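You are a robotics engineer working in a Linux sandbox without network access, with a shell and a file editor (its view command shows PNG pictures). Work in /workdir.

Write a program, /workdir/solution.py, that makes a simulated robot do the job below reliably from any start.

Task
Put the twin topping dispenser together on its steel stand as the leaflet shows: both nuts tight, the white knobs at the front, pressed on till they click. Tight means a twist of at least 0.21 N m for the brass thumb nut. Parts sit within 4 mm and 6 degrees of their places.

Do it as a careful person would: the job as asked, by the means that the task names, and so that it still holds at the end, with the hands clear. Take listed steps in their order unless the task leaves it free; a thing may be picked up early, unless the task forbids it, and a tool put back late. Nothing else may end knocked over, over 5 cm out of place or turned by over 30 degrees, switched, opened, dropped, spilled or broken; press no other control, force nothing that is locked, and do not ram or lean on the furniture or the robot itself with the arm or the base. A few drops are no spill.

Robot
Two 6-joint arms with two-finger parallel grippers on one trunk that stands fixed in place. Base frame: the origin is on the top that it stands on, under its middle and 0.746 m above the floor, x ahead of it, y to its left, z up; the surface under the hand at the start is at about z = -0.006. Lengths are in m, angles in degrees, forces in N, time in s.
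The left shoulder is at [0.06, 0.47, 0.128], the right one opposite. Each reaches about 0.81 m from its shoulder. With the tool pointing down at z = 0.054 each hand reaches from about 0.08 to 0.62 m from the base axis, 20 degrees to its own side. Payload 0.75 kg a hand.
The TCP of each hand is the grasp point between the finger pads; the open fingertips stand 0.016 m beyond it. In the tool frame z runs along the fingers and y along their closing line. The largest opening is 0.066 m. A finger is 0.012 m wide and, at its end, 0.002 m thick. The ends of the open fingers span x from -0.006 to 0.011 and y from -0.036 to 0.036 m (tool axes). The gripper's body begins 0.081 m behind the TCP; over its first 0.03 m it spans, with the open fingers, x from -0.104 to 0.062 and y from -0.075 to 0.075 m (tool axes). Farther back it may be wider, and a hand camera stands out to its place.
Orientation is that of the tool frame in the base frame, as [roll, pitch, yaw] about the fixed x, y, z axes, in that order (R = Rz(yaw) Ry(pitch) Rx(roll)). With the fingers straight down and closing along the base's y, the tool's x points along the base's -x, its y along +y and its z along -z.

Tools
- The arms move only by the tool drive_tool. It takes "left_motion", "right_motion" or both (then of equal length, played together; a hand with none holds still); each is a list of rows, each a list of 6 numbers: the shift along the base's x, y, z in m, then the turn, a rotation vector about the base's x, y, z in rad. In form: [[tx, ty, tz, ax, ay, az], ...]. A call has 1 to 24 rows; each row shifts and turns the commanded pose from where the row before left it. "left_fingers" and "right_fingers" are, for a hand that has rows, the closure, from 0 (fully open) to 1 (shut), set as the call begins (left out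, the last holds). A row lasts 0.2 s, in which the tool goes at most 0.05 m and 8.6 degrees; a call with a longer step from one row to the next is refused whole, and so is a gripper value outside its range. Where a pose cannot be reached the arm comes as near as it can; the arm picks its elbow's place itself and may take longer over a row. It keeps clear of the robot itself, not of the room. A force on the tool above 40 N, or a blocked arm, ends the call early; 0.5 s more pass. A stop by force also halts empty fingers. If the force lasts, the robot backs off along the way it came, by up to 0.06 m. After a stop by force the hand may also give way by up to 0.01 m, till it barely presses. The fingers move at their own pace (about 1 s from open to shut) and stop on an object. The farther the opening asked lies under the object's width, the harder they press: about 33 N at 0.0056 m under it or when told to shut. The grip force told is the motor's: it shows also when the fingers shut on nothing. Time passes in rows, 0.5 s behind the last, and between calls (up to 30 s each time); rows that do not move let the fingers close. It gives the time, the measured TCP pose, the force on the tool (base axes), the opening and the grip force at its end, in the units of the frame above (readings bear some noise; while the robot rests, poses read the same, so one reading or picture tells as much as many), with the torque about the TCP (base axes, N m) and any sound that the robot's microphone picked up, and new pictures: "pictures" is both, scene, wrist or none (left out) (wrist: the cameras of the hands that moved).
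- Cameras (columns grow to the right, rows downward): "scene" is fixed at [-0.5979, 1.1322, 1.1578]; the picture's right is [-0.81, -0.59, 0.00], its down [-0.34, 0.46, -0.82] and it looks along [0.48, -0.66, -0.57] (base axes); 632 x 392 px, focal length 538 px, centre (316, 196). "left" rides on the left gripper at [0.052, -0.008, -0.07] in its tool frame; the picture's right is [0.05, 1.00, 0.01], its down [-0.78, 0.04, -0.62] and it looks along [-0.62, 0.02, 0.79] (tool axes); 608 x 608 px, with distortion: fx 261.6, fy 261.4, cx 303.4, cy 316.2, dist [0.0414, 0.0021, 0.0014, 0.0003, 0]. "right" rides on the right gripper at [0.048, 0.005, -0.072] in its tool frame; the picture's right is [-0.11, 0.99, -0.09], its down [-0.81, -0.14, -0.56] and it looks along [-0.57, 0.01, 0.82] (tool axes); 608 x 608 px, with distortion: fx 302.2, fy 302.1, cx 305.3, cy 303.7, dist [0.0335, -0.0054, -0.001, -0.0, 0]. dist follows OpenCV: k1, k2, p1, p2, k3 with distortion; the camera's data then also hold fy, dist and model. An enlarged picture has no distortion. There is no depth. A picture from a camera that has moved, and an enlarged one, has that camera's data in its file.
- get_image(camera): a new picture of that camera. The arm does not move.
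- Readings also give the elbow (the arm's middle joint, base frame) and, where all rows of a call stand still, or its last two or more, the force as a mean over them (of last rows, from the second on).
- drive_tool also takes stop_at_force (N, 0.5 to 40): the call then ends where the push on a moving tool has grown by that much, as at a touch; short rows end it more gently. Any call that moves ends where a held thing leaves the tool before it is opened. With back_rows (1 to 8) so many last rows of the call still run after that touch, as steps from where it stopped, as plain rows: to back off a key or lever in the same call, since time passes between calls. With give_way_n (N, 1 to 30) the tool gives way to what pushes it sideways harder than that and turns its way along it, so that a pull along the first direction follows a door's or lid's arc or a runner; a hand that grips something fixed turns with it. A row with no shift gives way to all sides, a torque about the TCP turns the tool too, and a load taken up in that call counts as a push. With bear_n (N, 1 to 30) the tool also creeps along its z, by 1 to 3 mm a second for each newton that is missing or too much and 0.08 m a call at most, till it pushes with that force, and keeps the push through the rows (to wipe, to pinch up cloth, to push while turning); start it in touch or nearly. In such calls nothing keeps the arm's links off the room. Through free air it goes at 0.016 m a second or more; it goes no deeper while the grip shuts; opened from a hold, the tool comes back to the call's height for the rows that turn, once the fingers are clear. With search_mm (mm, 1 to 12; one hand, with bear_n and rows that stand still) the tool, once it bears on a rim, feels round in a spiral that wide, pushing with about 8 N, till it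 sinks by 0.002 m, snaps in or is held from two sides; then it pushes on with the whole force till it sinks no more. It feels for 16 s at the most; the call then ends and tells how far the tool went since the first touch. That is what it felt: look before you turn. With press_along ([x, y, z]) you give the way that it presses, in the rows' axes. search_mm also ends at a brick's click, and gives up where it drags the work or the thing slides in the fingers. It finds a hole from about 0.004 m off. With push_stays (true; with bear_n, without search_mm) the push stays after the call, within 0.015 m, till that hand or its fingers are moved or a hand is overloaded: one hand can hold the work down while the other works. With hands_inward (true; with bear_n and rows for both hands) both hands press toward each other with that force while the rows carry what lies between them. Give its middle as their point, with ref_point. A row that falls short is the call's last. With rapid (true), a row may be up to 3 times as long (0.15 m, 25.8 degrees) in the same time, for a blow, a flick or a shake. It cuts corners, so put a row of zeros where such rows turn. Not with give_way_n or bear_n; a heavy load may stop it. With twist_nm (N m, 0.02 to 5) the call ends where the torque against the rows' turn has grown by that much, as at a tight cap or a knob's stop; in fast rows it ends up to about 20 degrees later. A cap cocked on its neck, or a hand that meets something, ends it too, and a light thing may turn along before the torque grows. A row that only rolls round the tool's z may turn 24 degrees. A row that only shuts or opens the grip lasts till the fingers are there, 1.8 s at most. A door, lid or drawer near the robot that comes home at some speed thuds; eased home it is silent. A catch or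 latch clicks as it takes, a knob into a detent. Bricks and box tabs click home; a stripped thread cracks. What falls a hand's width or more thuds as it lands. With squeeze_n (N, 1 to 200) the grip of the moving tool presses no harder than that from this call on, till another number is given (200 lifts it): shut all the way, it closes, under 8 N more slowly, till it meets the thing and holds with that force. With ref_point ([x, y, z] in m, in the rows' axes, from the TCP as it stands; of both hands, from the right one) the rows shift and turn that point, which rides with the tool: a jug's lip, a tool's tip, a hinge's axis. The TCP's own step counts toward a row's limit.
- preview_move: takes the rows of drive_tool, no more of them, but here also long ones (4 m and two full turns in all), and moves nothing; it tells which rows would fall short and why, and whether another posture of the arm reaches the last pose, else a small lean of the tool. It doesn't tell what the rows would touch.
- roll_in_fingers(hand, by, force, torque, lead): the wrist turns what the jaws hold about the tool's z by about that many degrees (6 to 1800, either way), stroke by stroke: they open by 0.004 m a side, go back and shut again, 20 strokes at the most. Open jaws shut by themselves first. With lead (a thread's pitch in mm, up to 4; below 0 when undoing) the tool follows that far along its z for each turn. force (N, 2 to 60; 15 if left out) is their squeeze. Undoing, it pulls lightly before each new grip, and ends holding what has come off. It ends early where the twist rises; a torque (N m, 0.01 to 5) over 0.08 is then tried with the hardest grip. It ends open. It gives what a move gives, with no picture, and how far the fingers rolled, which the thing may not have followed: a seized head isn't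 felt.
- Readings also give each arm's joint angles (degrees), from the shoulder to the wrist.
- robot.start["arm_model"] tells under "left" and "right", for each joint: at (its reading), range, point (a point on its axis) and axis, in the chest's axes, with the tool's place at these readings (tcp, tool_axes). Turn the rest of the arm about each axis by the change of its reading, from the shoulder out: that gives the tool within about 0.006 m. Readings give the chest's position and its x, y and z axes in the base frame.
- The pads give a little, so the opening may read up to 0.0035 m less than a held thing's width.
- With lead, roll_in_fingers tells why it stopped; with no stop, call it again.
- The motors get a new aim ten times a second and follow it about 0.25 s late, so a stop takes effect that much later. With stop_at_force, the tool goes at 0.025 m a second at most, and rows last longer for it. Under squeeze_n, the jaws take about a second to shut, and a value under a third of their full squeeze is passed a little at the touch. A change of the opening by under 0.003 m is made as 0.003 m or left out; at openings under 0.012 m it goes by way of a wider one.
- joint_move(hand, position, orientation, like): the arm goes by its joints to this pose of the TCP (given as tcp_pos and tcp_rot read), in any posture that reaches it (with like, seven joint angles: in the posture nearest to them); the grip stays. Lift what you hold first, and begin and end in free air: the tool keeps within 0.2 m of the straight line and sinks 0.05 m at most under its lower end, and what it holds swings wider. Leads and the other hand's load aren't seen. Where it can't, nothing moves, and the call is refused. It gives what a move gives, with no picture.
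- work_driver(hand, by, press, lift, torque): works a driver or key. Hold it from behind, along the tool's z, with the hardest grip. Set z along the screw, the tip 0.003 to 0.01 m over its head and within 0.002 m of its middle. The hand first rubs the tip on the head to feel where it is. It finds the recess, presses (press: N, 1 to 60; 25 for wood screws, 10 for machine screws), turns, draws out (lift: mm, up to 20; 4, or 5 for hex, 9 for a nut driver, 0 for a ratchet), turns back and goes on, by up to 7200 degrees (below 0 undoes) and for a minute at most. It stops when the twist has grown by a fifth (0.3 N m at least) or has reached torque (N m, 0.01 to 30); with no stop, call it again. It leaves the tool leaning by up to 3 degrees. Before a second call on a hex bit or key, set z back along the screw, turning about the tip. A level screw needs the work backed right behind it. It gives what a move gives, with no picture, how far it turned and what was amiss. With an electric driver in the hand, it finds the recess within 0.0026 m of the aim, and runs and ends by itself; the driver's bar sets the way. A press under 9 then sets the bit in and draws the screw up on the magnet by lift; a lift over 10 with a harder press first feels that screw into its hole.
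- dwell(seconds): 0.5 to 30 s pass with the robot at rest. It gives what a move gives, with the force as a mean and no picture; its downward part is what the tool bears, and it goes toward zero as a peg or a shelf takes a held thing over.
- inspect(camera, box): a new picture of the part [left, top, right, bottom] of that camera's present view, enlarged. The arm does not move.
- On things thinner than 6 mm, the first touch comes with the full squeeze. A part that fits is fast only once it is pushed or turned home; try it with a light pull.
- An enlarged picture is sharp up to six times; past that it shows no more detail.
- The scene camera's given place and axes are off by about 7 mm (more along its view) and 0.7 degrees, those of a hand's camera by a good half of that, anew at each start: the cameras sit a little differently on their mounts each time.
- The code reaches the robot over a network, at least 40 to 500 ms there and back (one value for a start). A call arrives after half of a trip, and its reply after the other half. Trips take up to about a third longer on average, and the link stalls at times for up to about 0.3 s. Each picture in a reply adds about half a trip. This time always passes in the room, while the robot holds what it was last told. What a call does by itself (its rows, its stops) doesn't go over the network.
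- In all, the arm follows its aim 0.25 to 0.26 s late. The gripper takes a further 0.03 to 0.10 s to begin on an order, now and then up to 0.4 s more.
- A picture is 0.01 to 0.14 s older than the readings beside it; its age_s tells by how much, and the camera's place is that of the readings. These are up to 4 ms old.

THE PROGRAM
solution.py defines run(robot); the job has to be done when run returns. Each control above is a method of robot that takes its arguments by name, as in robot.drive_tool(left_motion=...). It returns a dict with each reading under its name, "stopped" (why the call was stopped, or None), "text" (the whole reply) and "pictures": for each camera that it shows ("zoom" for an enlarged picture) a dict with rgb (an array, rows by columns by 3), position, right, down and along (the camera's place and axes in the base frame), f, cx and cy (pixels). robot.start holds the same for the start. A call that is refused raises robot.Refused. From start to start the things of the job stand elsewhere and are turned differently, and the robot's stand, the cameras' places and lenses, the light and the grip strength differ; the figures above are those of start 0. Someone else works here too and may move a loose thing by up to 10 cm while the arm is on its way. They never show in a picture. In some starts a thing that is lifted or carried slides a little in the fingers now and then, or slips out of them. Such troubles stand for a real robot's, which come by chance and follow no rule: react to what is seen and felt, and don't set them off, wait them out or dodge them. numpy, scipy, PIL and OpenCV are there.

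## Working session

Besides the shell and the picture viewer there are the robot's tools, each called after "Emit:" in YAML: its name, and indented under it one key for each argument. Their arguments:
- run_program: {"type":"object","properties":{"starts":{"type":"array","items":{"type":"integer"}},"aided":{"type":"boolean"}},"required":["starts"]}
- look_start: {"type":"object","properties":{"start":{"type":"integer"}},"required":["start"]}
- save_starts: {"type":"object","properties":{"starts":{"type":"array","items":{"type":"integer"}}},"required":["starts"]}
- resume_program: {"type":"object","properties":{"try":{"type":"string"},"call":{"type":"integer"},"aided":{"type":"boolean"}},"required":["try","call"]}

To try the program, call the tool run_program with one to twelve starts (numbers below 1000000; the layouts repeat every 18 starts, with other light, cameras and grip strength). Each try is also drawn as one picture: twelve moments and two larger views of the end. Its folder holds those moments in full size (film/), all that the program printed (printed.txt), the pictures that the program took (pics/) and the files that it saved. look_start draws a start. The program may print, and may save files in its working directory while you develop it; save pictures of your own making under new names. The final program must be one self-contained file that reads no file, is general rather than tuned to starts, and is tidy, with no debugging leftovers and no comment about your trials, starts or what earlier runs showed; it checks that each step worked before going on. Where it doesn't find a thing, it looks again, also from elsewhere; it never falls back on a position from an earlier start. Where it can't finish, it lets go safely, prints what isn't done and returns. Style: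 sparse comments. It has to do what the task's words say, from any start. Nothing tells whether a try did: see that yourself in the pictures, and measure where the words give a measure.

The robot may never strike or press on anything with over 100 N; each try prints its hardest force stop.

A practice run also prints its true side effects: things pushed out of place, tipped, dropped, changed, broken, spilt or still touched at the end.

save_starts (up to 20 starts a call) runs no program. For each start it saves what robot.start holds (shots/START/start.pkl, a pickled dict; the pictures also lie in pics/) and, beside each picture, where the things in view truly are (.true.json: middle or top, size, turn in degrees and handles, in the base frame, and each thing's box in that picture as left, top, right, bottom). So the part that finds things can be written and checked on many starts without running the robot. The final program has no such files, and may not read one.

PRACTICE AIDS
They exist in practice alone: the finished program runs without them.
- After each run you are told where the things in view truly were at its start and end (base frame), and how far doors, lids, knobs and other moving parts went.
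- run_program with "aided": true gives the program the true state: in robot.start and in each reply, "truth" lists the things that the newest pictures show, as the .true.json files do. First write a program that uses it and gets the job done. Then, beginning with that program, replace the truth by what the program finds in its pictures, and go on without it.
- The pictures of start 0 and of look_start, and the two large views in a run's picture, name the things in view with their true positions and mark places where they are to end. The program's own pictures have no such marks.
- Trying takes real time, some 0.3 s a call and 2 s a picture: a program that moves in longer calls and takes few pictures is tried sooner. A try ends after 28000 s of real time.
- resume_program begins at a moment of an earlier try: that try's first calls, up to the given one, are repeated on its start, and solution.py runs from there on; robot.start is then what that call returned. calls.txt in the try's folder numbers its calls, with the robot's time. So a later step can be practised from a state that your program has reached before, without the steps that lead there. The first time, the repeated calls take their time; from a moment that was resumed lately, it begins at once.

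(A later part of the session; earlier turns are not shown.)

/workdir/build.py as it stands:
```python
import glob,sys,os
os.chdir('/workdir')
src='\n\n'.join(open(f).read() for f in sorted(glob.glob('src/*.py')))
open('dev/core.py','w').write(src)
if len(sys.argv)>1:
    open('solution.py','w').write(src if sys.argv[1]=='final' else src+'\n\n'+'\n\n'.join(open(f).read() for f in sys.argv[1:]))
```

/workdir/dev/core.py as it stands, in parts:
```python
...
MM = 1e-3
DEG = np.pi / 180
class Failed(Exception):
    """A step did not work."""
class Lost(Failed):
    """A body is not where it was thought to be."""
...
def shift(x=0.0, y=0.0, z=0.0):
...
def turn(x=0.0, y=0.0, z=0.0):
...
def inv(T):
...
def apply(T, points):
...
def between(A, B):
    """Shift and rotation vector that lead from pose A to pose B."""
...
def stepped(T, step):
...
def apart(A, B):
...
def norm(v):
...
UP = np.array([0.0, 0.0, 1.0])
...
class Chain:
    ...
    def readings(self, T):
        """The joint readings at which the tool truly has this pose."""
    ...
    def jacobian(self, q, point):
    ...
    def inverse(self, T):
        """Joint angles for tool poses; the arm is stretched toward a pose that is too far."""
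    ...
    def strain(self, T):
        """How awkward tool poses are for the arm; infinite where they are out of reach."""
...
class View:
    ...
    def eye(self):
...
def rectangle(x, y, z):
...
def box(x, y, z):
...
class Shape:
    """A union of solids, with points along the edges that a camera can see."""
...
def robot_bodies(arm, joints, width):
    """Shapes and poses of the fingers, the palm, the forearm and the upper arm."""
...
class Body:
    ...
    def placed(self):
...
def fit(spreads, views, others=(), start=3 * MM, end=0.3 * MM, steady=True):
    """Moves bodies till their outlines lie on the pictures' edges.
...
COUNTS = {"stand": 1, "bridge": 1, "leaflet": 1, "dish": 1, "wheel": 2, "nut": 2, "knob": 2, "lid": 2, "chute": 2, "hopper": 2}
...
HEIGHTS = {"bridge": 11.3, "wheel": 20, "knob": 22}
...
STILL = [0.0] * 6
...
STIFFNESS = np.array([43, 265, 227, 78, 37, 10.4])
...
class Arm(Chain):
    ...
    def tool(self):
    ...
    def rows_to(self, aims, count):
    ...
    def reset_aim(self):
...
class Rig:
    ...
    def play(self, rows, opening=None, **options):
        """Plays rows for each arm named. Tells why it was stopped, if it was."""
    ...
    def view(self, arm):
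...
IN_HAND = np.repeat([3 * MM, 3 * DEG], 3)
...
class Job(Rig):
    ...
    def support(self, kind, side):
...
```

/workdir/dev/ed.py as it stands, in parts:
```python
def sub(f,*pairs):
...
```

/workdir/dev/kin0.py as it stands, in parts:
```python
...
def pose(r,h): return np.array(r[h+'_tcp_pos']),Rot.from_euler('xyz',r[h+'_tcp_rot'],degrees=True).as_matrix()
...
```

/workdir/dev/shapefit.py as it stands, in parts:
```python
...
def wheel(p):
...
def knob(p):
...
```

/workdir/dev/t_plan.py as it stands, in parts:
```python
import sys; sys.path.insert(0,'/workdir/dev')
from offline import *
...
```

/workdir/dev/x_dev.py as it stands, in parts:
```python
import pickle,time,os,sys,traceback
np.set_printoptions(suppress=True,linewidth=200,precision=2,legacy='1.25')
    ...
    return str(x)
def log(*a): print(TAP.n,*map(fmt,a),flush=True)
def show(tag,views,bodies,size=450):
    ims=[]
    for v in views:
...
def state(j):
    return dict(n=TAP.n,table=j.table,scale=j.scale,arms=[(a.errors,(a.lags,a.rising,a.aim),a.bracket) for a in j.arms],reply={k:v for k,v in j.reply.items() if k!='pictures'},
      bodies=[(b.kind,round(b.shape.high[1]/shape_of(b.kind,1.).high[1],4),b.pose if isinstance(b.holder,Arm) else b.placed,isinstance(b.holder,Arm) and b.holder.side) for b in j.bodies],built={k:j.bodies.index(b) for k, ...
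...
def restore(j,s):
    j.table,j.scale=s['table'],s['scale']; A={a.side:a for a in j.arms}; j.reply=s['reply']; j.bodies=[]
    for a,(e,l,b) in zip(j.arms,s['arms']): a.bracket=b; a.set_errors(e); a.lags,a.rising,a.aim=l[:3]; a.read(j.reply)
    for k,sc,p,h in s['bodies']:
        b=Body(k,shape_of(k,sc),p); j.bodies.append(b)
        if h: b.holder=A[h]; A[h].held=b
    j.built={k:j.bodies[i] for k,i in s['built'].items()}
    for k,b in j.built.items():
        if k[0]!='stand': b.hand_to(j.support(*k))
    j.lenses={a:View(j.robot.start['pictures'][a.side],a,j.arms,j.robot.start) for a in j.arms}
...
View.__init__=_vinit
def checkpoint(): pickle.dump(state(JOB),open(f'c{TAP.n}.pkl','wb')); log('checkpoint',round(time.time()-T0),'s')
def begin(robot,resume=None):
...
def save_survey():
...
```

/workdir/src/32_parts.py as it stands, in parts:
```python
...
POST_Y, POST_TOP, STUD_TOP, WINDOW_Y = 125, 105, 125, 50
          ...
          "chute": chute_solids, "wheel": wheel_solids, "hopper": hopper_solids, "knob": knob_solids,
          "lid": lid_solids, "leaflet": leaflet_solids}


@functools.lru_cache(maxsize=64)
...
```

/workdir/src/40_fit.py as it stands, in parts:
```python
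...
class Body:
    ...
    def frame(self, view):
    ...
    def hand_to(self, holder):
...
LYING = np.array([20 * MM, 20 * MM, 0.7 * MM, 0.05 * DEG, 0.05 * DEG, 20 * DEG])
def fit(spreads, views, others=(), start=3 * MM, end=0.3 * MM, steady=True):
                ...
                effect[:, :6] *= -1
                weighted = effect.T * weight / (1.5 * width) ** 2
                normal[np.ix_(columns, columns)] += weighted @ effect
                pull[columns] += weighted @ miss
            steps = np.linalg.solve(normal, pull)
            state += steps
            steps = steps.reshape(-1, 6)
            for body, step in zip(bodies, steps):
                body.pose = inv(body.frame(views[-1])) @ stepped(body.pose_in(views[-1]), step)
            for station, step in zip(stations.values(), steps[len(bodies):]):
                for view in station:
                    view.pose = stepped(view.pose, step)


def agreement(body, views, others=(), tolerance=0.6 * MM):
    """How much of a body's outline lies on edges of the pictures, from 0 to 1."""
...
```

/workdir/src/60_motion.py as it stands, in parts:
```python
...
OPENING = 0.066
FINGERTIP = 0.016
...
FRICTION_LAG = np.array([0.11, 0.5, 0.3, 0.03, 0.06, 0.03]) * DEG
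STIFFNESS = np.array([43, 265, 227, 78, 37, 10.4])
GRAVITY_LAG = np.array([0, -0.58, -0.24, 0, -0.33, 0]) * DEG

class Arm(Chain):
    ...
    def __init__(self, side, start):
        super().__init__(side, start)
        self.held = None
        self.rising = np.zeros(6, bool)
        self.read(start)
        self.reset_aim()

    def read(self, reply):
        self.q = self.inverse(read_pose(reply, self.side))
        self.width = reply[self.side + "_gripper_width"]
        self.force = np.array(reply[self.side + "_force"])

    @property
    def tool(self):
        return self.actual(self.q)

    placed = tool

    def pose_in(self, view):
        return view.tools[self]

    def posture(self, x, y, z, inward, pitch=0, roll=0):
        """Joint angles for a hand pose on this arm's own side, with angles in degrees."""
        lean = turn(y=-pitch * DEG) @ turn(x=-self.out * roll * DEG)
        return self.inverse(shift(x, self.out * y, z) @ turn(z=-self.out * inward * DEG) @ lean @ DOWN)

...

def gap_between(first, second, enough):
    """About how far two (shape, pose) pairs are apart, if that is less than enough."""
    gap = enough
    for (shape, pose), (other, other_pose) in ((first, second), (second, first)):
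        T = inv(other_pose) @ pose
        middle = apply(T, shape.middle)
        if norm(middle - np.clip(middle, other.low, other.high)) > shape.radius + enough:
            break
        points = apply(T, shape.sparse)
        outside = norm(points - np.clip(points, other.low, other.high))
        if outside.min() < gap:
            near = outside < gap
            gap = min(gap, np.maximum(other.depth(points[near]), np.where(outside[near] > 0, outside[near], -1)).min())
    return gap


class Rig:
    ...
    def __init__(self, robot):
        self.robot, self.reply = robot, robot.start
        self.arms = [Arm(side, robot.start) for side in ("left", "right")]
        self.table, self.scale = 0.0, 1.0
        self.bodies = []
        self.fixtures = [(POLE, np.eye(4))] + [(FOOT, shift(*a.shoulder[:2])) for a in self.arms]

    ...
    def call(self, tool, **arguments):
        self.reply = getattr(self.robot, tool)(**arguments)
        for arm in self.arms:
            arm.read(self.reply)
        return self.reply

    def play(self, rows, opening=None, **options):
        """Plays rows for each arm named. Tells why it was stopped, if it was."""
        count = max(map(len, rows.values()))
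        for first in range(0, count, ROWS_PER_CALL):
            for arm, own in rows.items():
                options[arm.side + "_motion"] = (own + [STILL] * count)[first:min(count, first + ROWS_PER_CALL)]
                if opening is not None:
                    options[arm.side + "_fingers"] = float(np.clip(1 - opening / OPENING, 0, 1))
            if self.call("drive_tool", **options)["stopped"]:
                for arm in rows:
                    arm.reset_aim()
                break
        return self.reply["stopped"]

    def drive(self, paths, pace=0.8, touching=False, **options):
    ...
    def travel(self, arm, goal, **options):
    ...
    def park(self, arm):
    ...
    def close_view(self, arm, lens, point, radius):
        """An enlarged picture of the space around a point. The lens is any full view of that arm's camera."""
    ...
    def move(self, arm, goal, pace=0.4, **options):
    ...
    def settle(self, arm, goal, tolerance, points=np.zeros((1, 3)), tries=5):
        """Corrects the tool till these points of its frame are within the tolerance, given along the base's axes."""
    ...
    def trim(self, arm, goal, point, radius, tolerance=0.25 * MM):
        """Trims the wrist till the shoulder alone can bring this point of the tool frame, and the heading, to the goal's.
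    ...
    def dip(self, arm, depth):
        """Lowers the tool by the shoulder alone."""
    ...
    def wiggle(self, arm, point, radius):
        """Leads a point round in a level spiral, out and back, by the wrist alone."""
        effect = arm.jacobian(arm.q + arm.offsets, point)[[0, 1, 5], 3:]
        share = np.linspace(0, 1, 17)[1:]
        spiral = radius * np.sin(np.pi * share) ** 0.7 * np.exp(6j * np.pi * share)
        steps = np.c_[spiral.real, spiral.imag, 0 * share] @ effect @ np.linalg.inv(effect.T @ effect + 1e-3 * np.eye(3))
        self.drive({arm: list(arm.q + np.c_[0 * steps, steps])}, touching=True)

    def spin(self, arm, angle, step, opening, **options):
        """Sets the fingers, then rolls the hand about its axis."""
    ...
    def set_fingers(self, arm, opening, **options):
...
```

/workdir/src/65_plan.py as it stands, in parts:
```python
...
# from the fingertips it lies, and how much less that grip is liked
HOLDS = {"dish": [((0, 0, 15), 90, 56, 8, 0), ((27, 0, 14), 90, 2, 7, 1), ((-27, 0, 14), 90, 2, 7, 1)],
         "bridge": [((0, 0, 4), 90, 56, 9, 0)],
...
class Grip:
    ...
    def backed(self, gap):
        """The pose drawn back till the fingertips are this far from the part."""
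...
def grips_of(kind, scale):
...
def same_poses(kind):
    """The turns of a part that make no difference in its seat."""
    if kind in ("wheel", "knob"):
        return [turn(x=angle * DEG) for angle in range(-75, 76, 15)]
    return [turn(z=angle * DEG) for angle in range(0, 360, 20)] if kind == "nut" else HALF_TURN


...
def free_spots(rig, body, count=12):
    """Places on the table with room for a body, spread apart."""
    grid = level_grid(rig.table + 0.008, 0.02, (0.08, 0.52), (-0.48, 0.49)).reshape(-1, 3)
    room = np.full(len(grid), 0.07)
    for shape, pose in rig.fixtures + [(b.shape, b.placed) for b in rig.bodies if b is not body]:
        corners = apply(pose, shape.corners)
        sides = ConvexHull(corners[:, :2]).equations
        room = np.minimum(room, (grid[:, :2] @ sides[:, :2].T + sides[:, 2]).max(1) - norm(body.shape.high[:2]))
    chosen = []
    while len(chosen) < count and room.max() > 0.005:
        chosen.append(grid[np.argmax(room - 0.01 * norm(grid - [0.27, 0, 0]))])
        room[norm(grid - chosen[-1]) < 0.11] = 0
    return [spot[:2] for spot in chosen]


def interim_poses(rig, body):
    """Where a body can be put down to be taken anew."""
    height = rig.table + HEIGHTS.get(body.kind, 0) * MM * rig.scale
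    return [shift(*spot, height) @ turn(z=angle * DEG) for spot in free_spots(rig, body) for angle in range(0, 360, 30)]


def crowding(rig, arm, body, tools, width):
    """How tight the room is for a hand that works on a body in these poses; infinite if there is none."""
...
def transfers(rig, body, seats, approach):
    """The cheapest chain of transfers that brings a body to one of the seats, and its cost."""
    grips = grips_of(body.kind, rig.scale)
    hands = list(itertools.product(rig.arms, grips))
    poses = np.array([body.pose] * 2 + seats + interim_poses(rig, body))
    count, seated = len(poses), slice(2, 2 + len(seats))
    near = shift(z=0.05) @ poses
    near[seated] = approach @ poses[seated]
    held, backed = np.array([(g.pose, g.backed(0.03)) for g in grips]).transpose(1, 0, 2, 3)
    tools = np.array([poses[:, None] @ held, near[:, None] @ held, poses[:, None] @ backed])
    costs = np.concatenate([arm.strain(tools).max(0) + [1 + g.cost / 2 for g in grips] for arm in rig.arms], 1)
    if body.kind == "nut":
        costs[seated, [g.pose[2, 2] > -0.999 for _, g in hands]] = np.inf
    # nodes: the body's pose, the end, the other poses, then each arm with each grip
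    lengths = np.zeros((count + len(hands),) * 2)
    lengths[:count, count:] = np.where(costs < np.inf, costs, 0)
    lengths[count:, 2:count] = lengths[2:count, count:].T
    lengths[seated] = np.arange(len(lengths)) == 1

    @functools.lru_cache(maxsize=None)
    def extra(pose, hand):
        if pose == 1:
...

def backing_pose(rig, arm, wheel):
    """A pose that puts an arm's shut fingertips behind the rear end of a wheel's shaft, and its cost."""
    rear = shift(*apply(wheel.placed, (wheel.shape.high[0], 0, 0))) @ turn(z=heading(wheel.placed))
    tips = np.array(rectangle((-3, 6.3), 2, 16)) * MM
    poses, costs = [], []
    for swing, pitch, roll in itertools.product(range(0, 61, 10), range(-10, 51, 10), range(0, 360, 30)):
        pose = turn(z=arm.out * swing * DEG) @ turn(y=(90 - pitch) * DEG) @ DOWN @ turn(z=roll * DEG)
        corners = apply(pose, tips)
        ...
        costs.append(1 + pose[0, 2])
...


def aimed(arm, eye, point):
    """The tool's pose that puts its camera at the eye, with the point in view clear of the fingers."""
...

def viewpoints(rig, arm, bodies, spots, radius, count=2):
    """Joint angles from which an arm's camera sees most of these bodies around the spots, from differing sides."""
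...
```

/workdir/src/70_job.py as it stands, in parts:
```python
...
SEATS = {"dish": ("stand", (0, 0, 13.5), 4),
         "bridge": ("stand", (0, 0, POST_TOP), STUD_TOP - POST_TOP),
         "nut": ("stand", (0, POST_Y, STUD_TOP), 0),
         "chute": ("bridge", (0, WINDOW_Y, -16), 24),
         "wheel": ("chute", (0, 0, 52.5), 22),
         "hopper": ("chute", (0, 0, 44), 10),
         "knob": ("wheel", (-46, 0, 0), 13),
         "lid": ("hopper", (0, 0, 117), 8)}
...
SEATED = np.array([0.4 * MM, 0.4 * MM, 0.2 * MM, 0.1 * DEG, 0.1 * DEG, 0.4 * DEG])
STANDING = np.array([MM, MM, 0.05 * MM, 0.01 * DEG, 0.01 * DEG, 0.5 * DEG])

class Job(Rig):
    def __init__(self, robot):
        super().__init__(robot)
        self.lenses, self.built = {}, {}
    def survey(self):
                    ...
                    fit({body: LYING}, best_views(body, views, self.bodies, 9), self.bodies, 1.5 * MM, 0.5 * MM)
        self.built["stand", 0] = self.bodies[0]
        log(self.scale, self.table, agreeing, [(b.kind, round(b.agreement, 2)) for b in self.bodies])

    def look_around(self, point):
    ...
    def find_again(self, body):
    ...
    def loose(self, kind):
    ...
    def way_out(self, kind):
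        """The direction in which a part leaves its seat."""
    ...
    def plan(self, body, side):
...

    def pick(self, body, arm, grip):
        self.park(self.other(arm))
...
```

Emit:
resume_program:
  try: "023_start2"
  call: 552

```text
start 2: the program ran to its end; ended at 1486 s after 21 calls; force stops 0; side effects: topping hopper1 is still touched; topping knob1 is still touched; picture: runs/027_start2/film.png
truly, at the start (base frame, m): spill dish middle [0.23, -0.296, 0.002], turned -73.0 degrees; dispenser bridge middle [0.167, 0.036, 0.008], turned 89.0 degrees; topping chute middle [0.299, 0.213, 0.019], turned -56.0 degrees; paddle wheel middle [0.187, 0.313, 0.013], turned -101.0 degrees; topping hopper middle [0.436, 0.23, 0.055], turned 166.0 degrees; hopper lid middle [0.297, 0.455, 0.006], turned -61.0 degrees; topping chute middle [0.05, -0.272, 0.019], turned -132.0 degrees; paddle wheel middle [0.424, -0.25, 0.013], turned -85.0 degrees; topping hopper middle [0.46, 0.013, 0.055], turned 102.0 degrees; hopper lid middle [0.435, -0.451, 0.006], turned -174.0 degrees; brass thumb nut middle [0.077, 0.121, 0.0], turned -111.0 degrees; paddle knob middle [0.03, 0.309, 0.014], turned 104.0 degrees; brass thumb nut middle [0.272, -0.21, 0.0], turned -78.0 degrees; paddle knob middle [0.047, 0.242, 0.014], turned -68.0 degrees; leaflet middle [0.615, -0.273, 0.115], turned -81.0 degrees
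truly, at the end (base frame, m): spill dish middle [0.295, 0.008, 0.015], turned -84.0 degrees; dispenser bridge middle [0.294, 0.007, 0.101], turned 96.0 degrees; topping chute middle [0.289, 0.056, 0.108], turned -84.0 degrees; paddle wheel middle [0.278, 0.056, 0.133], turned -84.0 degrees; topping hopper middle [0.289, 0.056, 0.187], turned -84.0 degrees; hopper lid middle [0.297, 0.455, 0.006], turned -61.0 degrees; topping chute middle [0.301, -0.042, 0.109], turned -83.0 degrees; paddle wheel middle [0.293, -0.043, 0.136], turned -84.0 degrees; topping hopper middle [0.304, -0.042, 0.195], turned 97.0 degrees; hopper lid middle [0.435, -0.451, 0.006], turned -174.0 degrees; paddle knob middle [0.03, 0.309, 0.014], turned 104.0 degrees; brass thumb nut middle [0.307, -0.116, 0.113], turned -160.0 degrees; paddle knob middle [0.258, -0.046, 0.136], turned -84.0 degrees; dispenser stand middle [0.293, 0.007, 0.054], turned -84.0 degrees; bridge rest middle [0.162, 0.007, -0.002], turned -89.0 degrees; knob rest middle [0.039, 0.275, -0.003], turned -76.0 degrees
553 -0.058 [-57.1 1.1 -0.2]
554 -0.054 [-54.1 1.0 -0.4]
555 0 [-43.3 0.4 0.9] [0.1, -1.2, -0.4, 0.3, -0.1, 0.2] [-0.7, 0.8, -1.9] [0.6 -0.3 0.0 | 0.1 0.2 -0.2] [-1.6, -6.2, -0.1] 1.46e+03
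556 1 [-42.9 0.8 0.4] [0.6, -1.2, -0.3, 0.6, -0.1, -0.2] [-2.0, -4.4, -1.4] [0.8 -0.3 0.2 | 0.1 0.0 -0.1] [0.3, 0.4, 1.9] 1.46e+03
556 checkpoint 34 s
558 13 [-43.0 1.0 1.1] [4.0, -1.2, -0.2, 0.5, 0.0, 0.3] [-8.1, -5.2, -1.7] [0.5 -0.1 -0.2 | -0.1 -0.1 -0.0] [0.9, -1.9, 9.7] 1.47e+03
560 16 [-43.1 1.2 0.9] [4.0, -1.2, -0.3, 0.6, 0.1, 0.0] [-8.0, -1.2, -1.4] [0.5 -0.1 -0.2 | -0.1 -0.1 -0.0] [1.4, -1.5, 11.8] 1.47e+03
562   > drive_tool stopped in row 3 (left hand): the arm was blocked; the commanded pose is now the measured one
562 18 [-43.3 1.6 0.7] [0.1, -1.1, 0.1, 0.0, -0.4, 0.0] [-0.9, 1.2, 0.0] [0.3 -0.0 -0.1 | -0.1 -0.1 -0.1] [-1.0, -2.0, -0.4] 1.47e+03
564   > drive_tool stopped in row 3 (left hand): the arm was blocked; the commanded pose is now the measured one
564 20 [-43.0 1.5 1.3] [0.1, -1.1, 0.1, 0.0, -0.4, 0.0] [-0.2, 3.7, 0.0] [0.6 0.1 0.3 | -0.1 -0.1 0.3] [-0.5, -2.6, -3.1] 1.48e+03
566   > drive_tool stopped in row 3 (left hand): the arm was blocked; the commanded pose is now the measured one
566 23 [-42.7 1.0 1.9] [0.1, -1.1, 0.1, 0.0, -0.4, 0.0] [0.1, 3.3, -0.6] [0.9 0.2 0.6 | -0.1 -0.2 0.5] [-0.6, -1.9, -2.6] 1.48e+03
568   > drive_tool heard: snap | stopped in row 3 (left hand): the arm was blocked; the commanded pose is now the measured one
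568 26 [-41.5 1.8 2.4] [0.1, -1.1, 0.1, 0.0, -0.4, 0.0] [0.4, 4.4, -1.4] [0.6 0.7 0.8 | -0.0 -0.3 0.7] [-1.0, -1.8, -3.4] 1.48e+03
570   > drive_tool stopped in row 3 (left hand): the arm was blocked; the commanded pose is now the measured one
570 29 [-41.5 2.2 2.1] [0.1, -1.1, 0.1, 0.0, -0.4, 0.0] [-1.0, 3.3, -1.0] [0.4 0.8 0.9 | -0.0 -0.3 0.7] [-0.7, -3.9, -3.0] 1.48e+03
571 0 [-40.8 1.7 3.7] [0.1, -1.1, 0.1, -0.4, -0.5, -0.1] [-0.1, 2.8, 1.5] [4.4 0.7 3.9 | 0.2 -0.9 1.4] [-1.8, 3.4, -6.4] 1.48e+03
573 [0.5 -0.2 -0.1 | 1.2 -0.1 -0.1]
```

```bash
cd /workdir
cat > dev/x_a.py <<'E'
def run(robot):
    job=begin(robot,('027_start2',556)); side=-1; arm,back=job.arms; body=arm.held; wheel=job.support('knob',side); hopper=job.built['hopper',side]
    R=job.bodies[0].pose[:3,:3]; u=R[:,0]; O=wheel.placed[:3,3]
    S=[0,3,4]; K=STIFFNESS*1.5*[1,1,1,1,2,1]; B0=back.tool
    at=lambda:(body.placed[:3,3]-O)@R
    J=R.T@arm.jacobian(arm.q+arm.offsets,body.placed[:3,3])[:3]
    A0=arm.inverse(arm.aim); A0[0]=arm.q[0]; H0=back.inverse(back.aim); JH=back.jacobian(back.q,back.tool[:3,3])[:3]
    def rep(F): log(F,at(),((arm.inverse(arm.aim)-arm.q)/DEG).round(1).tolist(),list(arm.force),between(B0,back.tool),list(back.force),job.reply['time']%100)
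    for F in (19,21,23,25,28,32,36):
        job.play({arm:arm.rows_to(A0+J[0]*13.5/K,5)+[STILL],back:back.rows_to(H0+JH.T@(-.8*UP-.1*u)*F/K,3)}); rep('pre')
        s=job.play({arm:arm.rows_to(A0+J[0]*F/K,1)+[STILL]*4},rapid=True); rep(F)
        if s: back.reset_aim()
    job.play({a:a.rows_to(a.q+a.lag,8) for a in job.arms}); rep(0)
    V=[job.view(a) for a in job.arms]; b=body.placed; fit({body:IN_HAND},V,job.bodies); log(between(b,body.placed)); show('e',V,[body,hopper])
E
python3 build.py dev/x_dev.py dev/x_a.py
```

```text
(no output)
```

Emit:
resume_program:
  try: "027_start2"
  call: 556

```text
start 2: the program ran to its end; ended at 1489 s after 17 calls; force stops 0; side effects: topping hopper1 is still touched; topping knob1 is still touched; picture: runs/028_start2/film.png
truly, at the start (base frame, m): spill dish middle [0.23, -0.296, 0.002], turned -73.0 degrees; dispenser bridge middle [0.167, 0.036, 0.008], turned 89.0 degrees; topping chute middle [0.299, 0.213, 0.019], turned -56.0 degrees; paddle wheel middle [0.187, 0.313, 0.013], turned -101.0 degrees; topping hopper middle [0.436, 0.23, 0.055], turned 166.0 degrees; hopper lid middle [0.297, 0.455, 0.006], turned -61.0 degrees; topping chute middle [0.05, -0.272, 0.019], turned -132.0 degrees; paddle wheel middle [0.424, -0.25, 0.013], turned -85.0 degrees; topping hopper middle [0.46, 0.013, 0.055], turned 102.0 degrees; hopper lid middle [0.435, -0.451, 0.006], turned -174.0 degrees; brass thumb nut middle [0.077, 0.121, 0.0], turned -111.0 degrees; paddle knob middle [0.03, 0.309, 0.014], turned 104.0 degrees; brass thumb nut middle [0.272, -0.21, 0.0], turned -78.0 degrees; paddle knob middle [0.047, 0.242, 0.014], turned -68.0 degrees; leaflet middle [0.615, -0.273, 0.115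], turned -81.0 degrees
truly, at the end (base frame, m): spill dish middle [0.295, 0.008, 0.015], turned -84.0 degrees; dispenser bridge middle [0.294, 0.007, 0.101], turned 96.0 degrees; topping chute middle [0.289, 0.056, 0.108], turned -84.0 degrees; paddle wheel middle [0.278, 0.056, 0.133], turned -84.0 degrees; topping hopper middle [0.289, 0.056, 0.187], turned -84.0 degrees; hopper lid middle [0.297, 0.455, 0.006], turned -61.0 degrees; topping chute middle [0.3, -0.043, 0.107], turned -84.0 degrees; paddle wheel middle [0.291, -0.043, 0.133], turned -84.0 degrees; topping hopper middle [0.299, -0.043, 0.187], turned 95.0 degrees; hopper lid middle [0.435, -0.451, 0.006], turned -174.0 degrees; brass thumb nut middle [0.28, 0.131, 0.113], turned 11.0 degrees; paddle knob middle [0.03, 0.309, 0.014], turned 104.0 degrees; brass thumb nut middle [0.307, -0.116, 0.113], turned -160.0 degrees; paddle knob middle [0.257, -0.046, 0.133], turned -84.0 degrees; dispenser stand middle [0.293, 0.007, 0.054], turned -84.0 degrees; bridge rest middle [0.162, 0.007, -0.002], turned -89.0 degrees
.0 -0.1] [1.7, 0.1, 8.1] 72.5
562   > drive_tool stopped in row 3 (left hand): the arm was blocked; the commanded pose is now the measured one
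562 23 [-42.0 1.5 1.1] [0.1, -1.1, 0.1, 0.0, -0.4, 0.0] [-0.1, 2.1, 0.2] [-0.5 0.5 -0.4 | -0.2 -0.0 -0.1] [-0.1, -0.8, -1.1] 73.7
563 pre [-42.1 1.1 1.0] [6.5, -1.3, -0.1, 0.7, 0.3, -0.1] [-15.3, -0.1, -1.1] [-0.5 0.6 -0.5 | -0.2 -0.0 -0.1] [2.0, -1.2, 7.9] 75.5
564   > drive_tool left hand out of reach, approached as far as the arm can: row 1 (row 1: the arm would meet the other arm; short by 0.006 m and 1.0 degrees) | stopped in row 2 (left hand): the arm was blocked; the commanded pose is now the measured one
564 25 [-42.1 1.6 1.0] [0.1, -1.1, 0.1, 0.0, -0.4, 0.0] [-0.6, 2.4, -0.9] [-0.6 0.5 -0.4 | -0.2 -0.0 -0.1] [0.1, -1.3, -0.3] 76.8
565 pre [-42.2 1.1 0.9] [6.5, -1.3, -0.2, 0.7, 0.4, -0.3] [-14.6, 2.2, -0.9] [-0.4 0.7 -0.5 | -0.2 0.1 -0.2] [2.0, -0.8, 10.7] 78.7
566   > drive_tool left hand out of reach, approached as far as the arm can: row 1 (row 1: the arm would meet the other arm; short by 0.027 m and 3.0 degrees) | stopped in row 2 (left hand): the arm was blocked; the commanded pose is now the measured one
566 28 [-42.0 1.7 1.3] [0.1, -1.1, 0.1, 0.0, -0.4, 0.0] [0.2, 3.8, -0.7] [-0.6 0.6 -0.4 | -0.2 0.1 -0.1] [-0.3, -0.8, -0.8] 79.8
567 pre [-42.2 1.1 1.2] [6.5, -1.3, -0.2, 0.7, 0.3, -0.2] [-13.4, 0.4, -1.9] [-0.6 0.7 -0.5 | -0.1 0.2 -0.1] [4.0, 5.1, 15.6] 81.8
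568   > drive_tool left hand out of reach, approached as far as the arm can: row 1 (row 1: the arm would meet the other arm; short by 0.049 m and 5.0 degrees) | stopped in row 2 (left hand): the arm was blocked; the commanded pose is now the measured one
568 32 [-42.0 1.7 1.2] [0.1, -1.1, 0.1, 0.0, -0.4, 0.0] [0.8, 1.0, -0.7] [-0.7 0.6 -0.4 | -0.2 0.2 -0.2] [0.0, -1.0, -0.2] 82.9
569 pre [-42.4 1.1 1.1] [6.5, -1.3, -0.1, 0.8, 0.3, -0.3] [-15.0, -0.1, -1.1] [-1.0 0.8 -0.6 | -0.2 0.1 -0.3] [5.8, 6.3, 19.9] 84.8
570   > drive_tool left hand out of reach, approached as far as the arm can: row 1 (row 1: the arm would meet the other arm; short by 0.078 m and 9.0 degrees) | stopped in row 2 (left hand): the arm was blocked; the commanded pose is now the measured one
570 36 [-42.1 1.8 1.1] [0.1, -1.1, 0.1, 0.0, -0.4, 0.0] [-0.1, 0.0, -0.3] [-1.2 0.7 -0.4 | -0.2 -0.0 -0.3] [0.3, -1.3, -1.4] 86
571 0 [-42.7 1.6 1.1] [0.2, -1.1, 0.0, 0.0, -0.4, 0.0] [-0.4, 2.0, -1.6] [-1.6 0.8 -0.5 | -0.2 0.1 -0.2] [-0.6, -2.4, -0.6] 88.3
573 [0.5 -0.0 -0.2 | 1.1 -0.4 0.0]
```

```bash
cd /workdir && head -8 runs/028_start2/printed.txt | cut -c1-220
```

```text
557 pre [-43.0 0.8 0.5] [6.5, -1.3, -0.3, 0.8, 0.6, -0.1] [-14.4, -6.5, -1.2] [-0.6 0.6 -0.5 | -0.2 -0.2 -0.1] [1.7, 0.3, 13.3] 66.2
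558   > drive_tool heard: snap | stopped in row 3 (left hand): the arm was blocked; the commanded pose is now the measured one
558 19 [-42.0 1.9 1.1] [0.1, -1.1, 0.1, 0.0, -0.4, 0.0] [-0.7, 1.3, 0.1] [-0.7 0.6 -0.4 | -0.2 -0.1 -0.1] [-0.7, -0.6, -0.1] 67.5
559 pre [-42.1 1.2 0.7] [6.4, -1.3, -0.3, 0.7, 0.5, 0.0] [-15.3, -0.3, -1.5] [-0.5 0.6 -0.4 | -0.2 -0.1 -0.1] [1.5, -1.6, 7.1] 69.4
560   > drive_tool stopped in row 3 (left hand): the arm was blocked; the commanded pose is now the measured one
560 21 [-42.0 1.7 1.0] [0.1, -1.1, 0.1, 0.0, -0.4, 0.0] [-0.1, 1.5, -1.0] [-0.6 0.5 -0.3 | -0.2 -0.1 -0.1] [-0.3, -2.6, -1.0] 70.6
561 pre [-42.2 1.0 1.0] [6.4, -1.3, -0.2, 0.7, 0.5, 0.1] [-15.8, -2.8, -0.5] [-0.4 0.6 -0.5 | -0.2 -0.0 -0.1] [1.7, 0.1, 8.1] 72.5
562   > drive_tool stopped in row 3 (left hand): the arm was blocked; the commanded pose is now the measured one
```

```bash
cd /workdir
python3 - <<'E'
import sys; sys.path.insert(0,'dev')
from ed import sub
sub('src/32_parts.py','''"lid": lid_solids, "leaflet": leaflet_solids}
''','''"lid": lid_solids, "leaflet": leaflet_solids}
ROUND_ABOUT = {"nut": (0, 0, 1), "knob": (1, 0, 0)}
''')
sub('src/40_fit.py','''                body.pose = inv(body.frame(views[-1])) @ stepped(body.pose_in(views[-1]), step)
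''','''                pose = body.pose_in(views[-1])
                axis = pose[:3, :3] @ ROUND_ABOUT.get(body.kind, (0, 0, 0))
                step[3:] -= axis * (axis @ step[3:])
                body.pose = inv(body.frame(views[-1])) @ stepped(pose, step)
''')
sub('src/60_motion.py','STIFFNESS = np.array([43, 265, 227, 78, 37, 10.4])\n','STIFFNESS = np.array([65, 400, 340, 117, 110, 16])\n',
'''        self.held = None
''','''        self.held, self.held_width = None, 0.0
''',
'''            arm.read(self.reply)
        return self.reply
''','''            arm.read(self.reply)
            if self.reply["stopped"]:
                arm.reset_aim()
        for arm in self.arms:
            if arm.held and arm.width < 0.5 * arm.held_width:
                raise Lost(arm.let_go(), "slipped out of the fingers")
        return self.reply
''',
'''                for arm in rows:
                    arm.reset_aim()
                break
''','''                break
''',
'''    def posture(self''','''    def take(self, body):
        body.hand_to(self)
        self.held, self.held_width = body, self.width

    def let_go(self):
        body, self.held = self.held, None
        body.hand_to(None)
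        return body

    def posture(self''',
'''    @property
    def lag(self):''','''    def give(self, point):
        """How far the joints must be aimed ahead for each newton with which a point is to push."""
        return (self.jacobian(self.q + self.offsets, point)[:3] / STIFFNESS).T

    def steering(self, point):
        """How the joints that run freely, the waist and the wrist, must turn to shift a point."""
        turns = np.zeros((6, 3))
        turns[[0, 3, 4]] = np.linalg.pinv(self.jacobian(self.q + self.offsets, point)[:3, [0, 3, 4]], 0.02)
        return turns

    @property
    def lag(self):''',
'''def gap_between(''','''def spiral(radius, turns):
    """Points in a plane, as complex numbers, that wind out to a radius and back."""
    share = np.linspace(0, 1, 6 * turns + 1)[1:]
    return radius * np.sin(np.pi * share) ** 0.7 * np.exp(2j * np.pi * turns * share)


def gap_between(''',
'''        share = np.linspace(0, 1, 17)[1:]
        spiral = radius * np.sin(np.pi * share) ** 0.7 * np.exp(6j * np.pi * share)
        steps = np.c_[spiral.real, spiral.imag, 0 * share] @ effect @ np.linalg.inv(effect.T @ effect + 1e-3 * np.eye(3))
''','''        shifts = np.outer(spiral(radius, 3), [1, 1j, 0]).real
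        steps = shifts @ effect @ np.linalg.inv(effect.T @ effect + 1e-3 * np.eye(3))
''',
'''        self.bodies = []
''','''        self.bodies, self.rests = [], []
''')
sub('src/65_plan.py','''HOLDS = {"dish": [((0, 0, 15), 90, 56, 8, 0), ((27, 0, 14), 90, 2, 7, 1), ((-27, 0, 14), 90, 2, 7, 1)],''',
'''HOLDS = {"dish": [((0, y, 15), 90, 56, 8, abs(y) / 15) for y in (0, -28, 28, -55, 55)],''',
'''    if kind in ("wheel", "knob"):
        return [turn(x=angle * DEG) for angle in range(-75, 76, 15)]
''','''    if kind in ("wheel", "knob"):
        return [turn(x=angle * DEG) for angle in range(0, 360, 15)]
''',
'for shape, pose in rig.fixtures + [(b.shape','for shape, pose in rig.fixtures + rig.rests + [(b.shape',
'''    height = rig.table + HEIGHTS.get(body.kind, 0) * MM * rig.scale
''','''    height = rig.table - body.shape.low[2]
''',
'poses = np.array([body.pose] * 2','poses = np.array([body.placed] * 2',
'''    # nodes: the body's pose''','''    if body.kind == "knob":
        levers = np.array([abs(apply(inv(seats[0]), arm.shoulder)[1:] @ seats[0][1, 1:3]) for arm, _ in hands])
        costs[seated] += 80 * np.maximum(levers - 0.47, 0) + [4 * (1 - g.pose[0, 2]) ** 2 for _, g in hands]
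    # nodes: the body's pose''')
s=open('src/65_plan.py').read()
a,b=s.index('def backing_pose'),s.index('def aimed')
s=s[:a]+'''def steadying_grip(rig, arm, body, pushed):
    """The grip on a body that leaves the other arm room, both where it is and at the joint angles it pushes toward."""
    other, options = rig.other(arm), []
    for grip in grips_of(body.kind, rig.scale):
        tools = body.placed @ [grip.pose, grip.backed(0.03)]
        cost = arm.strain(tools).max() + grip.cost / 2 + 15 * (tools[0] - body.placed)[0, 3]
        if cost < np.inf:
            own = robot_bodies(arm, arm.readings(tools[0]), OPENING)
            now, ahead = (min(gap_between(a, b, 0.04) for a in own for b in robot_bodies(other, q, other.width))
                          for q in (other.q, pushed))
            if now > 0.015:
                options.append((cost - 40 * ahead + crowding(rig, arm, body, tools, OPENING), grip))
    cost, grip = min(options, key=lambda option: option[0], default=(np.inf, None))
    return grip if cost < np.inf else None


'''+s[b:]
s=s.replace('''        levers = np.array([abs(apply(inv(seats[0]), arm.shoulder)[1:] @ seats[0][1, 1:3]) for arm, _ in hands])
''','''        levers = np.array([norm(apply(inv(seats[0]), arm.shoulder)[1:]) for arm, _ in hands])
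''')
open('src/65_plan.py','w').write(s)

s=open('src/70_job.py').read()
s=s.replace('''"nut": ("stand", (0, POST_Y, STUD_TOP), 0),''','''"nut": ("stand", (0, POST_Y, POST_TOP + 8), 12),''').replace('(-46, 0, 0), 13)','(-44, 0, 0), 15)')
s=s.replace('''        self.built["stand", 0] = self.bodies[0]
''','''        self.built["stand", 0] = self.bodies[0]
        self.rests = [(Shape([box(*b.shape.high / MM + 18)]), b.pose) for b in self.bodies if b.kind in ("bridge", "knob")]
''')
s=s[:s.index('    def pick(self')]+'''    def close_on(self, body, arm, grip):
        """Goes in on a body from just before it and grips it."""
        tips = np.array([[0, -0.03, FINGERTIP], [0, 0.03, FINGERTIP]])
        above = body.placed @ grip.backed(0.006)
        self.move(arm, above, opening=grip.opening(12 * MM))
        self.settle(arm, above, np.array([1, 1, 2]) * MM, tips)
        self.move(arm, body.placed @ grip.pose, 0.25)
        self.settle(arm, body.placed @ grip.pose, 1.2 * MM, tips, 2)
        self.set_fingers(arm, 0, squeeze_n=FULL_SQUEEZE)
        log("width", arm.width, grip.width, between(body.placed @ grip.pose, arm.tool))
        if abs(arm.width - grip.width) > 4 * MM:
            self.back_off(arm, grip, 12 * MM)
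            return False
        return True

    def back_off(self, arm, grip, play=7 * MM):
        self.set_fingers(arm, grip.opening(play))
        self.move(arm, arm.tool @ shift(z=-grip.depth - 0.025))

    def pick(self, body, arm, grip):
        self.park(self.other(arm))
        self.travel(arm, arm.readings(body.pose @ grip.backed(0.03)), opening=OPENING)
        views = [self.view(arm)]
        before = body.pose
        fit({body: LYING}, views, self.bodies)
        log("look", between(before, body.pose), agreement(body, views, self.bodies))
        show("look", views, [body])
        if agreement(body, views, self.bodies) < 0.3:
            raise Lost(body, "has been moved")
        if not self.close_on(body, arm, grip):
            raise Lost(body, "was not gripped")
        arm.take(body)
        self.move(arm, shift(z=0.05) @ arm.tool, 0.3)

    def put_down(self, body, arm, grip, pose):
        self.travel(arm, arm.readings(shift(z=0.04) @ pose @ grip.pose))
        fit({body: IN_HAND}, [self.view(arm)], self.bodies, 4 * MM, 0.5 * MM)
        self.move(arm, shift(z=8 * MM) @ pose @ inv(body.pose), 0.2)
        self.move(arm, shift(z=-MM) @ pose @ inv(body.pose), 0.08, touching=True)
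        arm.let_go()
        body.pose = shift(*(body.pose - pose)[:2, 3]) @ pose
        self.back_off(arm, grip)

    def built_spreads(self):
        return {b: SEATED if b.holder else STANDING for b in self.built.values()}

    def measure(self, arm, support, spots, radius, stations):
        """Finds how the thing in an arm's hand stands to the dispenser, with the other arm looking on."""
        body, watcher, views = arm.held, self.other(arm), []
        for q in stations:
            if np.abs(q - watcher.q).max() > 3 * DEG:
                self.travel(watcher, q, opening=OPENING)
            views += [self.close_view(watcher, self.lenses[watcher], spot, radius) for spot in spots]
        views.append(self.view(arm))
        before = body.placed, support.placed
        fit({body: IN_HAND}, views, self.bodies, 4 * MM, MM)
        fit({**self.built_spreads(), body: IN_HAND}, views, self.bodies, 1.5 * MM, 0.25 * MM, steady=False)
        log("measure", between(before[0], body.placed), between(before[1], support.placed), [round(agreement(b, [v], self.bodies), 2) for b in (body, support) for v in views])
        show("measure", views, [body, support])

    def lower_in(self, body, side, arm, pose):
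        """Lines a part up over its seat and lets it down; a nut only as far as the thread."""
        kind, support = body.kind, self.support(body.kind, side)
        short = THREAD * self.scale * (kind == "nut")
        entry = SEATS[kind][2] * MM * self.scale - short
        seat = inv(support.placed) @ shift(z=short) @ pose
        self.travel(arm, arm.readings(shift(z=short + entry + 0.022) @ pose @ inv(body.pose)))
        self.move(arm, shift(z=short + entry + 0.012) @ pose @ inv(body.pose))
        ends = {"dish": (-0.07, 0.07), "bridge": (-0.11, 0.11)}.get(kind, (0,))
        spots = apply(support.placed @ seat, [(0, y, 0) for y in ends]) + UP * entry
        stations = viewpoints(self, self.other(arm), [body, support], spots, 0.065)
        corners = np.array(rectangle(*np.minimum(body.shape.high[:2], [0.025, 0.125]), 0))
        for attempt in range(9):
            self.measure(arm, support, spots, 0.05 if kind == "nut" else 0.07, stations[-1:] if attempt else stations)
            heights = (apply(body.placed, corners) - apply(support.placed @ seat, corners))[:, 2]
            log("at", between(support.placed @ seat, body.placed), heights.min() / MM, heights.max() / MM)
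            goal = support.placed @ seat @ inv(body.pose)
            if heights.max() < (2 if short else 1.3) * MM:
                return
            if heights.max() < entry - 1.5 * MM:
                self.move(arm, shift(z=-2 * MM) @ goal, 0.1, touching=True)
                self.wiggle(arm, body.placed[:3, 3], MM)
                continue
            if attempt:
                self.move(arm, shift(z=entry + 10 * MM) @ goal, 0.15, touching=True)
            for z in (6, 3):
                self.move(arm, shift(z=entry + z * MM) @ goal, 0.1)
            self.trim(arm, shift(z=entry) @ goal, body.pose[:3, 3], norm(corners[0, :2]))
            self.dip(arm, between(goal, arm.tool)[2] - entry + 4.5 * MM)
            if not short:
                self.wiggle(arm, body.placed[:3, 3], 1.8 * MM)
        raise Failed(f"a {kind} does not go into its seat")

    def screw_on(self, nut, side, arm):
        """Runs a nut down its stud, stroke by stroke, and tightens it."""
        width, opening = arm.width, arm.width + 0.016
        arm.let_go()
        for stroke in range(16):
            resisted = self.spin(arm, STROKE - arm.q[5], 15 * DEG, 0, twist_nm=0.12, squeeze_n=11)
            log("stroke", stroke, between(self.seat("nut", side), arm.tool)[:3], arm.q[5] / DEG, arm.width)
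            if arm.width < width - 4 * MM:
                self.move(arm, shift(z=0.04) @ arm.tool, opening=opening)
                raise Lost(nut, "fell off its stud")
            self.spin(arm, -(60 * DEG if resisted else STROKE) - arm.q[5], 22 * DEG, opening)
            if resisted:
                tight = self.spin(arm, 75 * DEG, 3 * DEG, 0, twist_nm=TIGHT, squeeze_n=FULL_SQUEEZE)
                log("tight", arm.q[5] / DEG, self.reply[arm.side + "_ft_torque"])
                if "torque" in (tight or ""):
                    nut.pose = self.seat("nut", side)
                    return
            if stroke == 2:
                self.dip(arm, 3 * MM)
        raise Failed("a nut does not get tight")

    def slide_on(self, knob, side, arm, pose):
        """Lines a knob up with its shaft and works it on, with a light hand, up to its catch."""
        wheel, entry = self.support("knob", side), SEATS["knob"][2] * MM * self.scale
        seat = inv(wheel.placed) @ pose
        self.travel(arm, arm.readings(pose @ shift(-entry - 0.022) @ inv(knob.pose)))
        self.move(arm, pose @ shift(-entry - 0.01) @ inv(knob.pose))
        spots = [apply(wheel.placed, (wheel.shape.low[0], 0, 0))]
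        stations = viewpoints(self, self.other(arm), [knob, wheel], spots, 0.04)
        for _ in range(3):
            self.measure(arm, wheel, spots, 0.06, stations)
            home = wheel.placed @ seat
            self.settle(arm, home @ shift(-entry - 4 * MM) @ inv(knob.pose), 0.8 * MM)
            for gap in (entry + MM, entry - 4 * MM):
                point = knob.placed[:3, 3]
                self.drive({arm: [arm.q + arm.steering(point) @ (apply(home, (-gap, 0, 0)) - point)]}, 0.06, touching=True)
            point = knob.placed[:3, 3]
            aims, steering = arm.inverse(arm.aim), arm.steering(point)
            aims += steering @ (home[:3, 3] - point)
            for push in (0, 1, 1.5, 2.5):
                circling = np.outer(spiral(3 * MM, 2), steering @ home[:3, 1:3] @ [1, 1j]).real
                self.play({arm: [arm.rows_to(aims + arm.give(point) @ home[:3, 0] * push + turns, 1)[0] for turns in circling]})
                log("slide", push, apply(inv(home), knob.placed[:3, 3]))
                if push and apply(inv(home), knob.placed[:3, 3])[0] > -MM:
                    break
            self.measure(arm, wheel, spots, 0.06, stations[-1:])
            log("on", apply(inv(wheel.holder.placed), knob.placed[:3, 3]) / self.scale)
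            if apply(inv(wheel.holder.placed), knob.placed[:3, 3])[0] > (SEATS["knob"][1][0] - 2.5) * MM * self.scale:
                return
            self.move(arm, home @ shift(-entry - 0.01) @ inv(knob.pose), 0.1, touching=True)
        raise Failed("a knob does not go onto its shaft")

    def press_home(self, knob, side, arm):
        """Presses a knob, ever harder, till it clicks, while the other hand holds the dispenser down by its hopper."""
        helper, hopper = self.other(arm), self.built["hopper", side]
        inward = -self.way_out("knob")
        give = arm.give(knob.placed[:3, 3]) @ inward
        grip = steadying_grip(self, helper, hopper, arm.q + 28 * give)
        if grip:
            self.travel(helper, helper.readings(hopper.placed @ grip.backed(0.03)), opening=OPENING)
        steadied = bool(grip) and self.close_on(hopper, helper, grip)
        hold = steadied * helper.give(helper.tool[:3, 3]) @ (-0.8 * UP - 0.1 * inward)
        aims = {a: a.inverse(a.aim) for a in self.arms}
        aims[arm][0] = arm.q[0]
        steady = STEADY_LEAD / abs(give[0])
        for push in (12, 16, 19, 22, 25, 28, 32, 35):
            self.play({arm: arm.rows_to(aims[arm] + min(push, steady) * give, 5) + [STILL],
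                       helper: helper.rows_to(aims[helper] + push * hold, 3)})
            clicked = self.heard_click()
            if not clicked and push > steady:
                self.play({arm: arm.rows_to(aims[arm] + push * give, 1) + [STILL] * 3}, rapid=True)
                clicked = self.heard_click()
            log("push", push, steady, list(arm.force), apply(inv(hopper.holder.placed), knob.placed[:3, 3]), clicked)
            if clicked:
                break
        if not self.reply["stopped"]:
            self.play({a: a.rows_to(aims[a], 6) for a in self.arms})
        if steadied:
            self.back_off(helper, grip, 12 * MM)
        if not clicked:
            self.move(arm, shift(*-0.04 * inward) @ arm.tool, 0.1, touching=True)
            raise Failed("a knob does not click")

    def heard_click(self):
        return any(word in str(self.reply.get("heard")) for word in ("snap", "click"))

    def check(self, kind, side, arm):
        """Looks whether a part sits in its seat; if not, it counts as loose again."""
        body, watcher = self.built[kind, side], self.other(arm)
        views = [self.close_view(watcher, self.lenses[watcher], body.placed[:3, 3], max(0.07, body.shape.radius)), self.view(arm)]
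        fit({**self.built_spreads(), body: IN_HAND}, views, self.bodies, 2 * MM, 0.25 * MM, steady=False)
        miss = between(np.eye(4), inv(self.seat(kind, side)) @ body.placed)
        log("seated", miss, agreement(body, views, self.bodies))
        show("seated", views, [body, body.holder])
        if norm(miss[:3]) > 3.5 * MM or norm(miss[4 if kind in ("wheel", "knob") else 3:]) > 4.5 * DEG:
            self.built.pop((kind, side)).hand_to(None)
            raise Failed(f"a {kind} does not sit right")

    def open_sides(self, kind):
        return [side for side in ((0,) if COUNTS[kind] == 1 else (1, -1)) if (kind, side) not in self.built]

    def choose(self, kind):
        """The part of a kind to be moved next, the side that it is for, and the transfers that take it there."""
        bodies, sides = self.loose(kind), self.open_sides(kind)
        plans = {pair: self.plan(*pair) for pair in itertools.product(bodies, sides)}
        pairs = min((list(zip(bodies, order)) for order in itertools.permutations(sides)),
                    key=lambda pairs: sum(min(plans[pair][1], 1000) for pair in pairs))
        pair = min(pairs, key=lambda pair: plans[pair][1])
        if not plans[pair][0]:
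            raise Failed(f"no hand can bring a {kind} to its seat")
        return *pair, plans[pair][0]

    def install(self, kind):
        """Puts a part of this kind in its seat, or else one transfer nearer to it."""
        body, side, ((arm, grip, pose), *later) = self.choose(kind)
        log("==", kind, side, arm.side, len(later), "lean", np.arccos(-grip.pose[2, 2]) / DEG, grip.width, (arm.readings(pose @ grip.pose) / DEG).round().tolist())
        self.pick(body, arm, grip)
        if later:
            return self.put_down(body, arm, grip, pose)
        if kind == "knob":
            self.slide_on(body, side, arm, pose)
            self.press_home(body, side, arm)
        else:
            self.lower_in(body, side, arm, pose)
        if kind == "nut":
            self.screw_on(body, side, arm)
        else:
            arm.let_go()
        self.back_off(arm, grip)
        body.pose = min((body.pose @ T for T in same_poses(kind) if kind != "wheel"),
                        key=lambda T: apart(T, self.seat(kind, side))[1], default=body.pose)
        body.hand_to(self.support(kind, side))
        self.built[kind, side] = body
        self.check(kind, side, arm)

    def assemble(self):
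        tries = collections.Counter()
        while kinds := [kind for kind in SEATS if self.open_sides(kind)]:
            checkpoint()
            tries[kinds[0]] += 1
            if tries[kinds[0]] > 9:
                raise Failed(f"too many tries with a {kinds[0]}")
            try:
                self.install(kinds[0])
            except Lost as lost:
                log("LOST", lost)
                self.find_again(lost.body)
        for arm in self.arms:
            self.park(arm)


def run(robot):
    job = Job(robot)
    job.survey()
    job.assemble()
'''
s=s.replace('''

class Job(Rig):''','''THREAD = 8.5 * MM
STROKE = 158 * DEG
TIGHT = 0.35
FULL_SQUEEZE = 200
# how far the waist may be aimed ahead for a lasting push; a harder one is cut short by the robot
STEADY_LEAD = 6.5 * DEG


class Job(Rig):''')
open('src/70_job.py','w').write(s)
sub('dev/x_dev.py','''        if h: b.holder=A[h]; A[h].held=b
''','''        if h: b.holder=A[h]; A[h].held=b; A[h].held_width=A[h].width
    j.rests=[(Shape([box(*h/MM)]),p) for h,p in s.get('rests',[])]
''','return dict(n=TAP.n,','return dict(rests=[(s.high,p) for s,p in j.rests],n=TAP.n,',
"log('checkpoint',round(time.time()-T0),'s')","log('checkpoint',round(time.time()-T0),'s cpu',round(time.process_time()),'MB',resource.getrusage(0).ru_maxrss//1024)","import pickle,","import resource,pickle,")
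E
cat > dev/x_full.py <<'E'
RESUME=None
def run(robot):
    job=begin(robot,RESUME)
    try:
        if not job.bodies: job.survey(); save_survey(); TAP.log=[]
        job.assemble(); log('DONE')
    except Exception: log('ERROR',traceback.format_exc()[-700:])
    checkpoint()
E
python3 - <<'E'
import sys; sys.path.insert(0,'/workdir/dev')
from ed import sub
sub('dev/x_dev.py',"def log(*a): print(TAP.n,*map(fmt,a),flush=True)","""def log(*a):
    print(TAP.n,*map(fmt,a),file=open('log.txt','a') if isinstance(TAP,Tap) else None)
    if isinstance(TAP,Tap) and str(a[0]) in('DONE','ERROR','LOST','FAILED'): print(TAP.n,*map(fmt,a))""")
E
python3 build.py dev/x_dev.py dev/x_full.py; python3 --version; df -h /workdir | tail -1; env | grep -i thread; cat dev/fake.py
```

```text
Python 3.13.15
/dev/vda        252G  2.6G   79G   4% /
import pickle,numpy as np
class Fake:
    class Refused(Exception): pass
    def __init__(s,S,i):
        s.S=S; s.start=pickle.load(open(f'/workdir/shots/{i}/start.pkl','rb')); s.r=dict(s.start); s.r['stopped']=None; s.T={h:S.read_pose(s.start,h) for h in('left','right')}; s.trace=[]
    def drive_tool(s,**k):
        s.r=dict(s.r)
        for i in range(max(len(k.get(h+'_motion',[])) for h in s.T)):
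            for h in s.T:
                if h+'_motion' in k:
                    r=np.array(k[h+'_motion'][i]); assert s.S.norm(r[:3])<.05 and s.S.norm(r[3:])<.15; s.T[h]=s.S.stepped(s.T[h],r)
            s.trace.append(dict(s.T))
        for h in s.T: s.r[h+'_tcp_pos']=s.T[h][:3,3]; s.r[h+'_tcp_rot']=s.S.Rotation.from_matrix(s.T[h][:3,:3]).as_euler('xyz',degrees=True)
        return s.r
    def get_image(s,camera): return s.start
```

```bash
cd /workdir && cat > dev/go.sh <<'E'
#!/bin/bash
# go.sh [run call]
cd /workdir; if [ -n "$1" ]; then sed -i "1s/.*/RESUME=('$1',$2)/" dev/x_full.py; else sed -i "1s/.*/RESUME=None/" dev/x_full.py; fi
python3 build.py dev/x_dev.py dev/x_full.py && python3 -m pyflakes dev/core.py 2>/dev/null | grep -v "'log'\|'show'\|'checkpoint'"; python3 -c "import ast;ast.parse(open('solution.py').read())"
E
chmod +x dev/go.sh; dev/go.sh 017_start2 520
```

```text
(no output)
```

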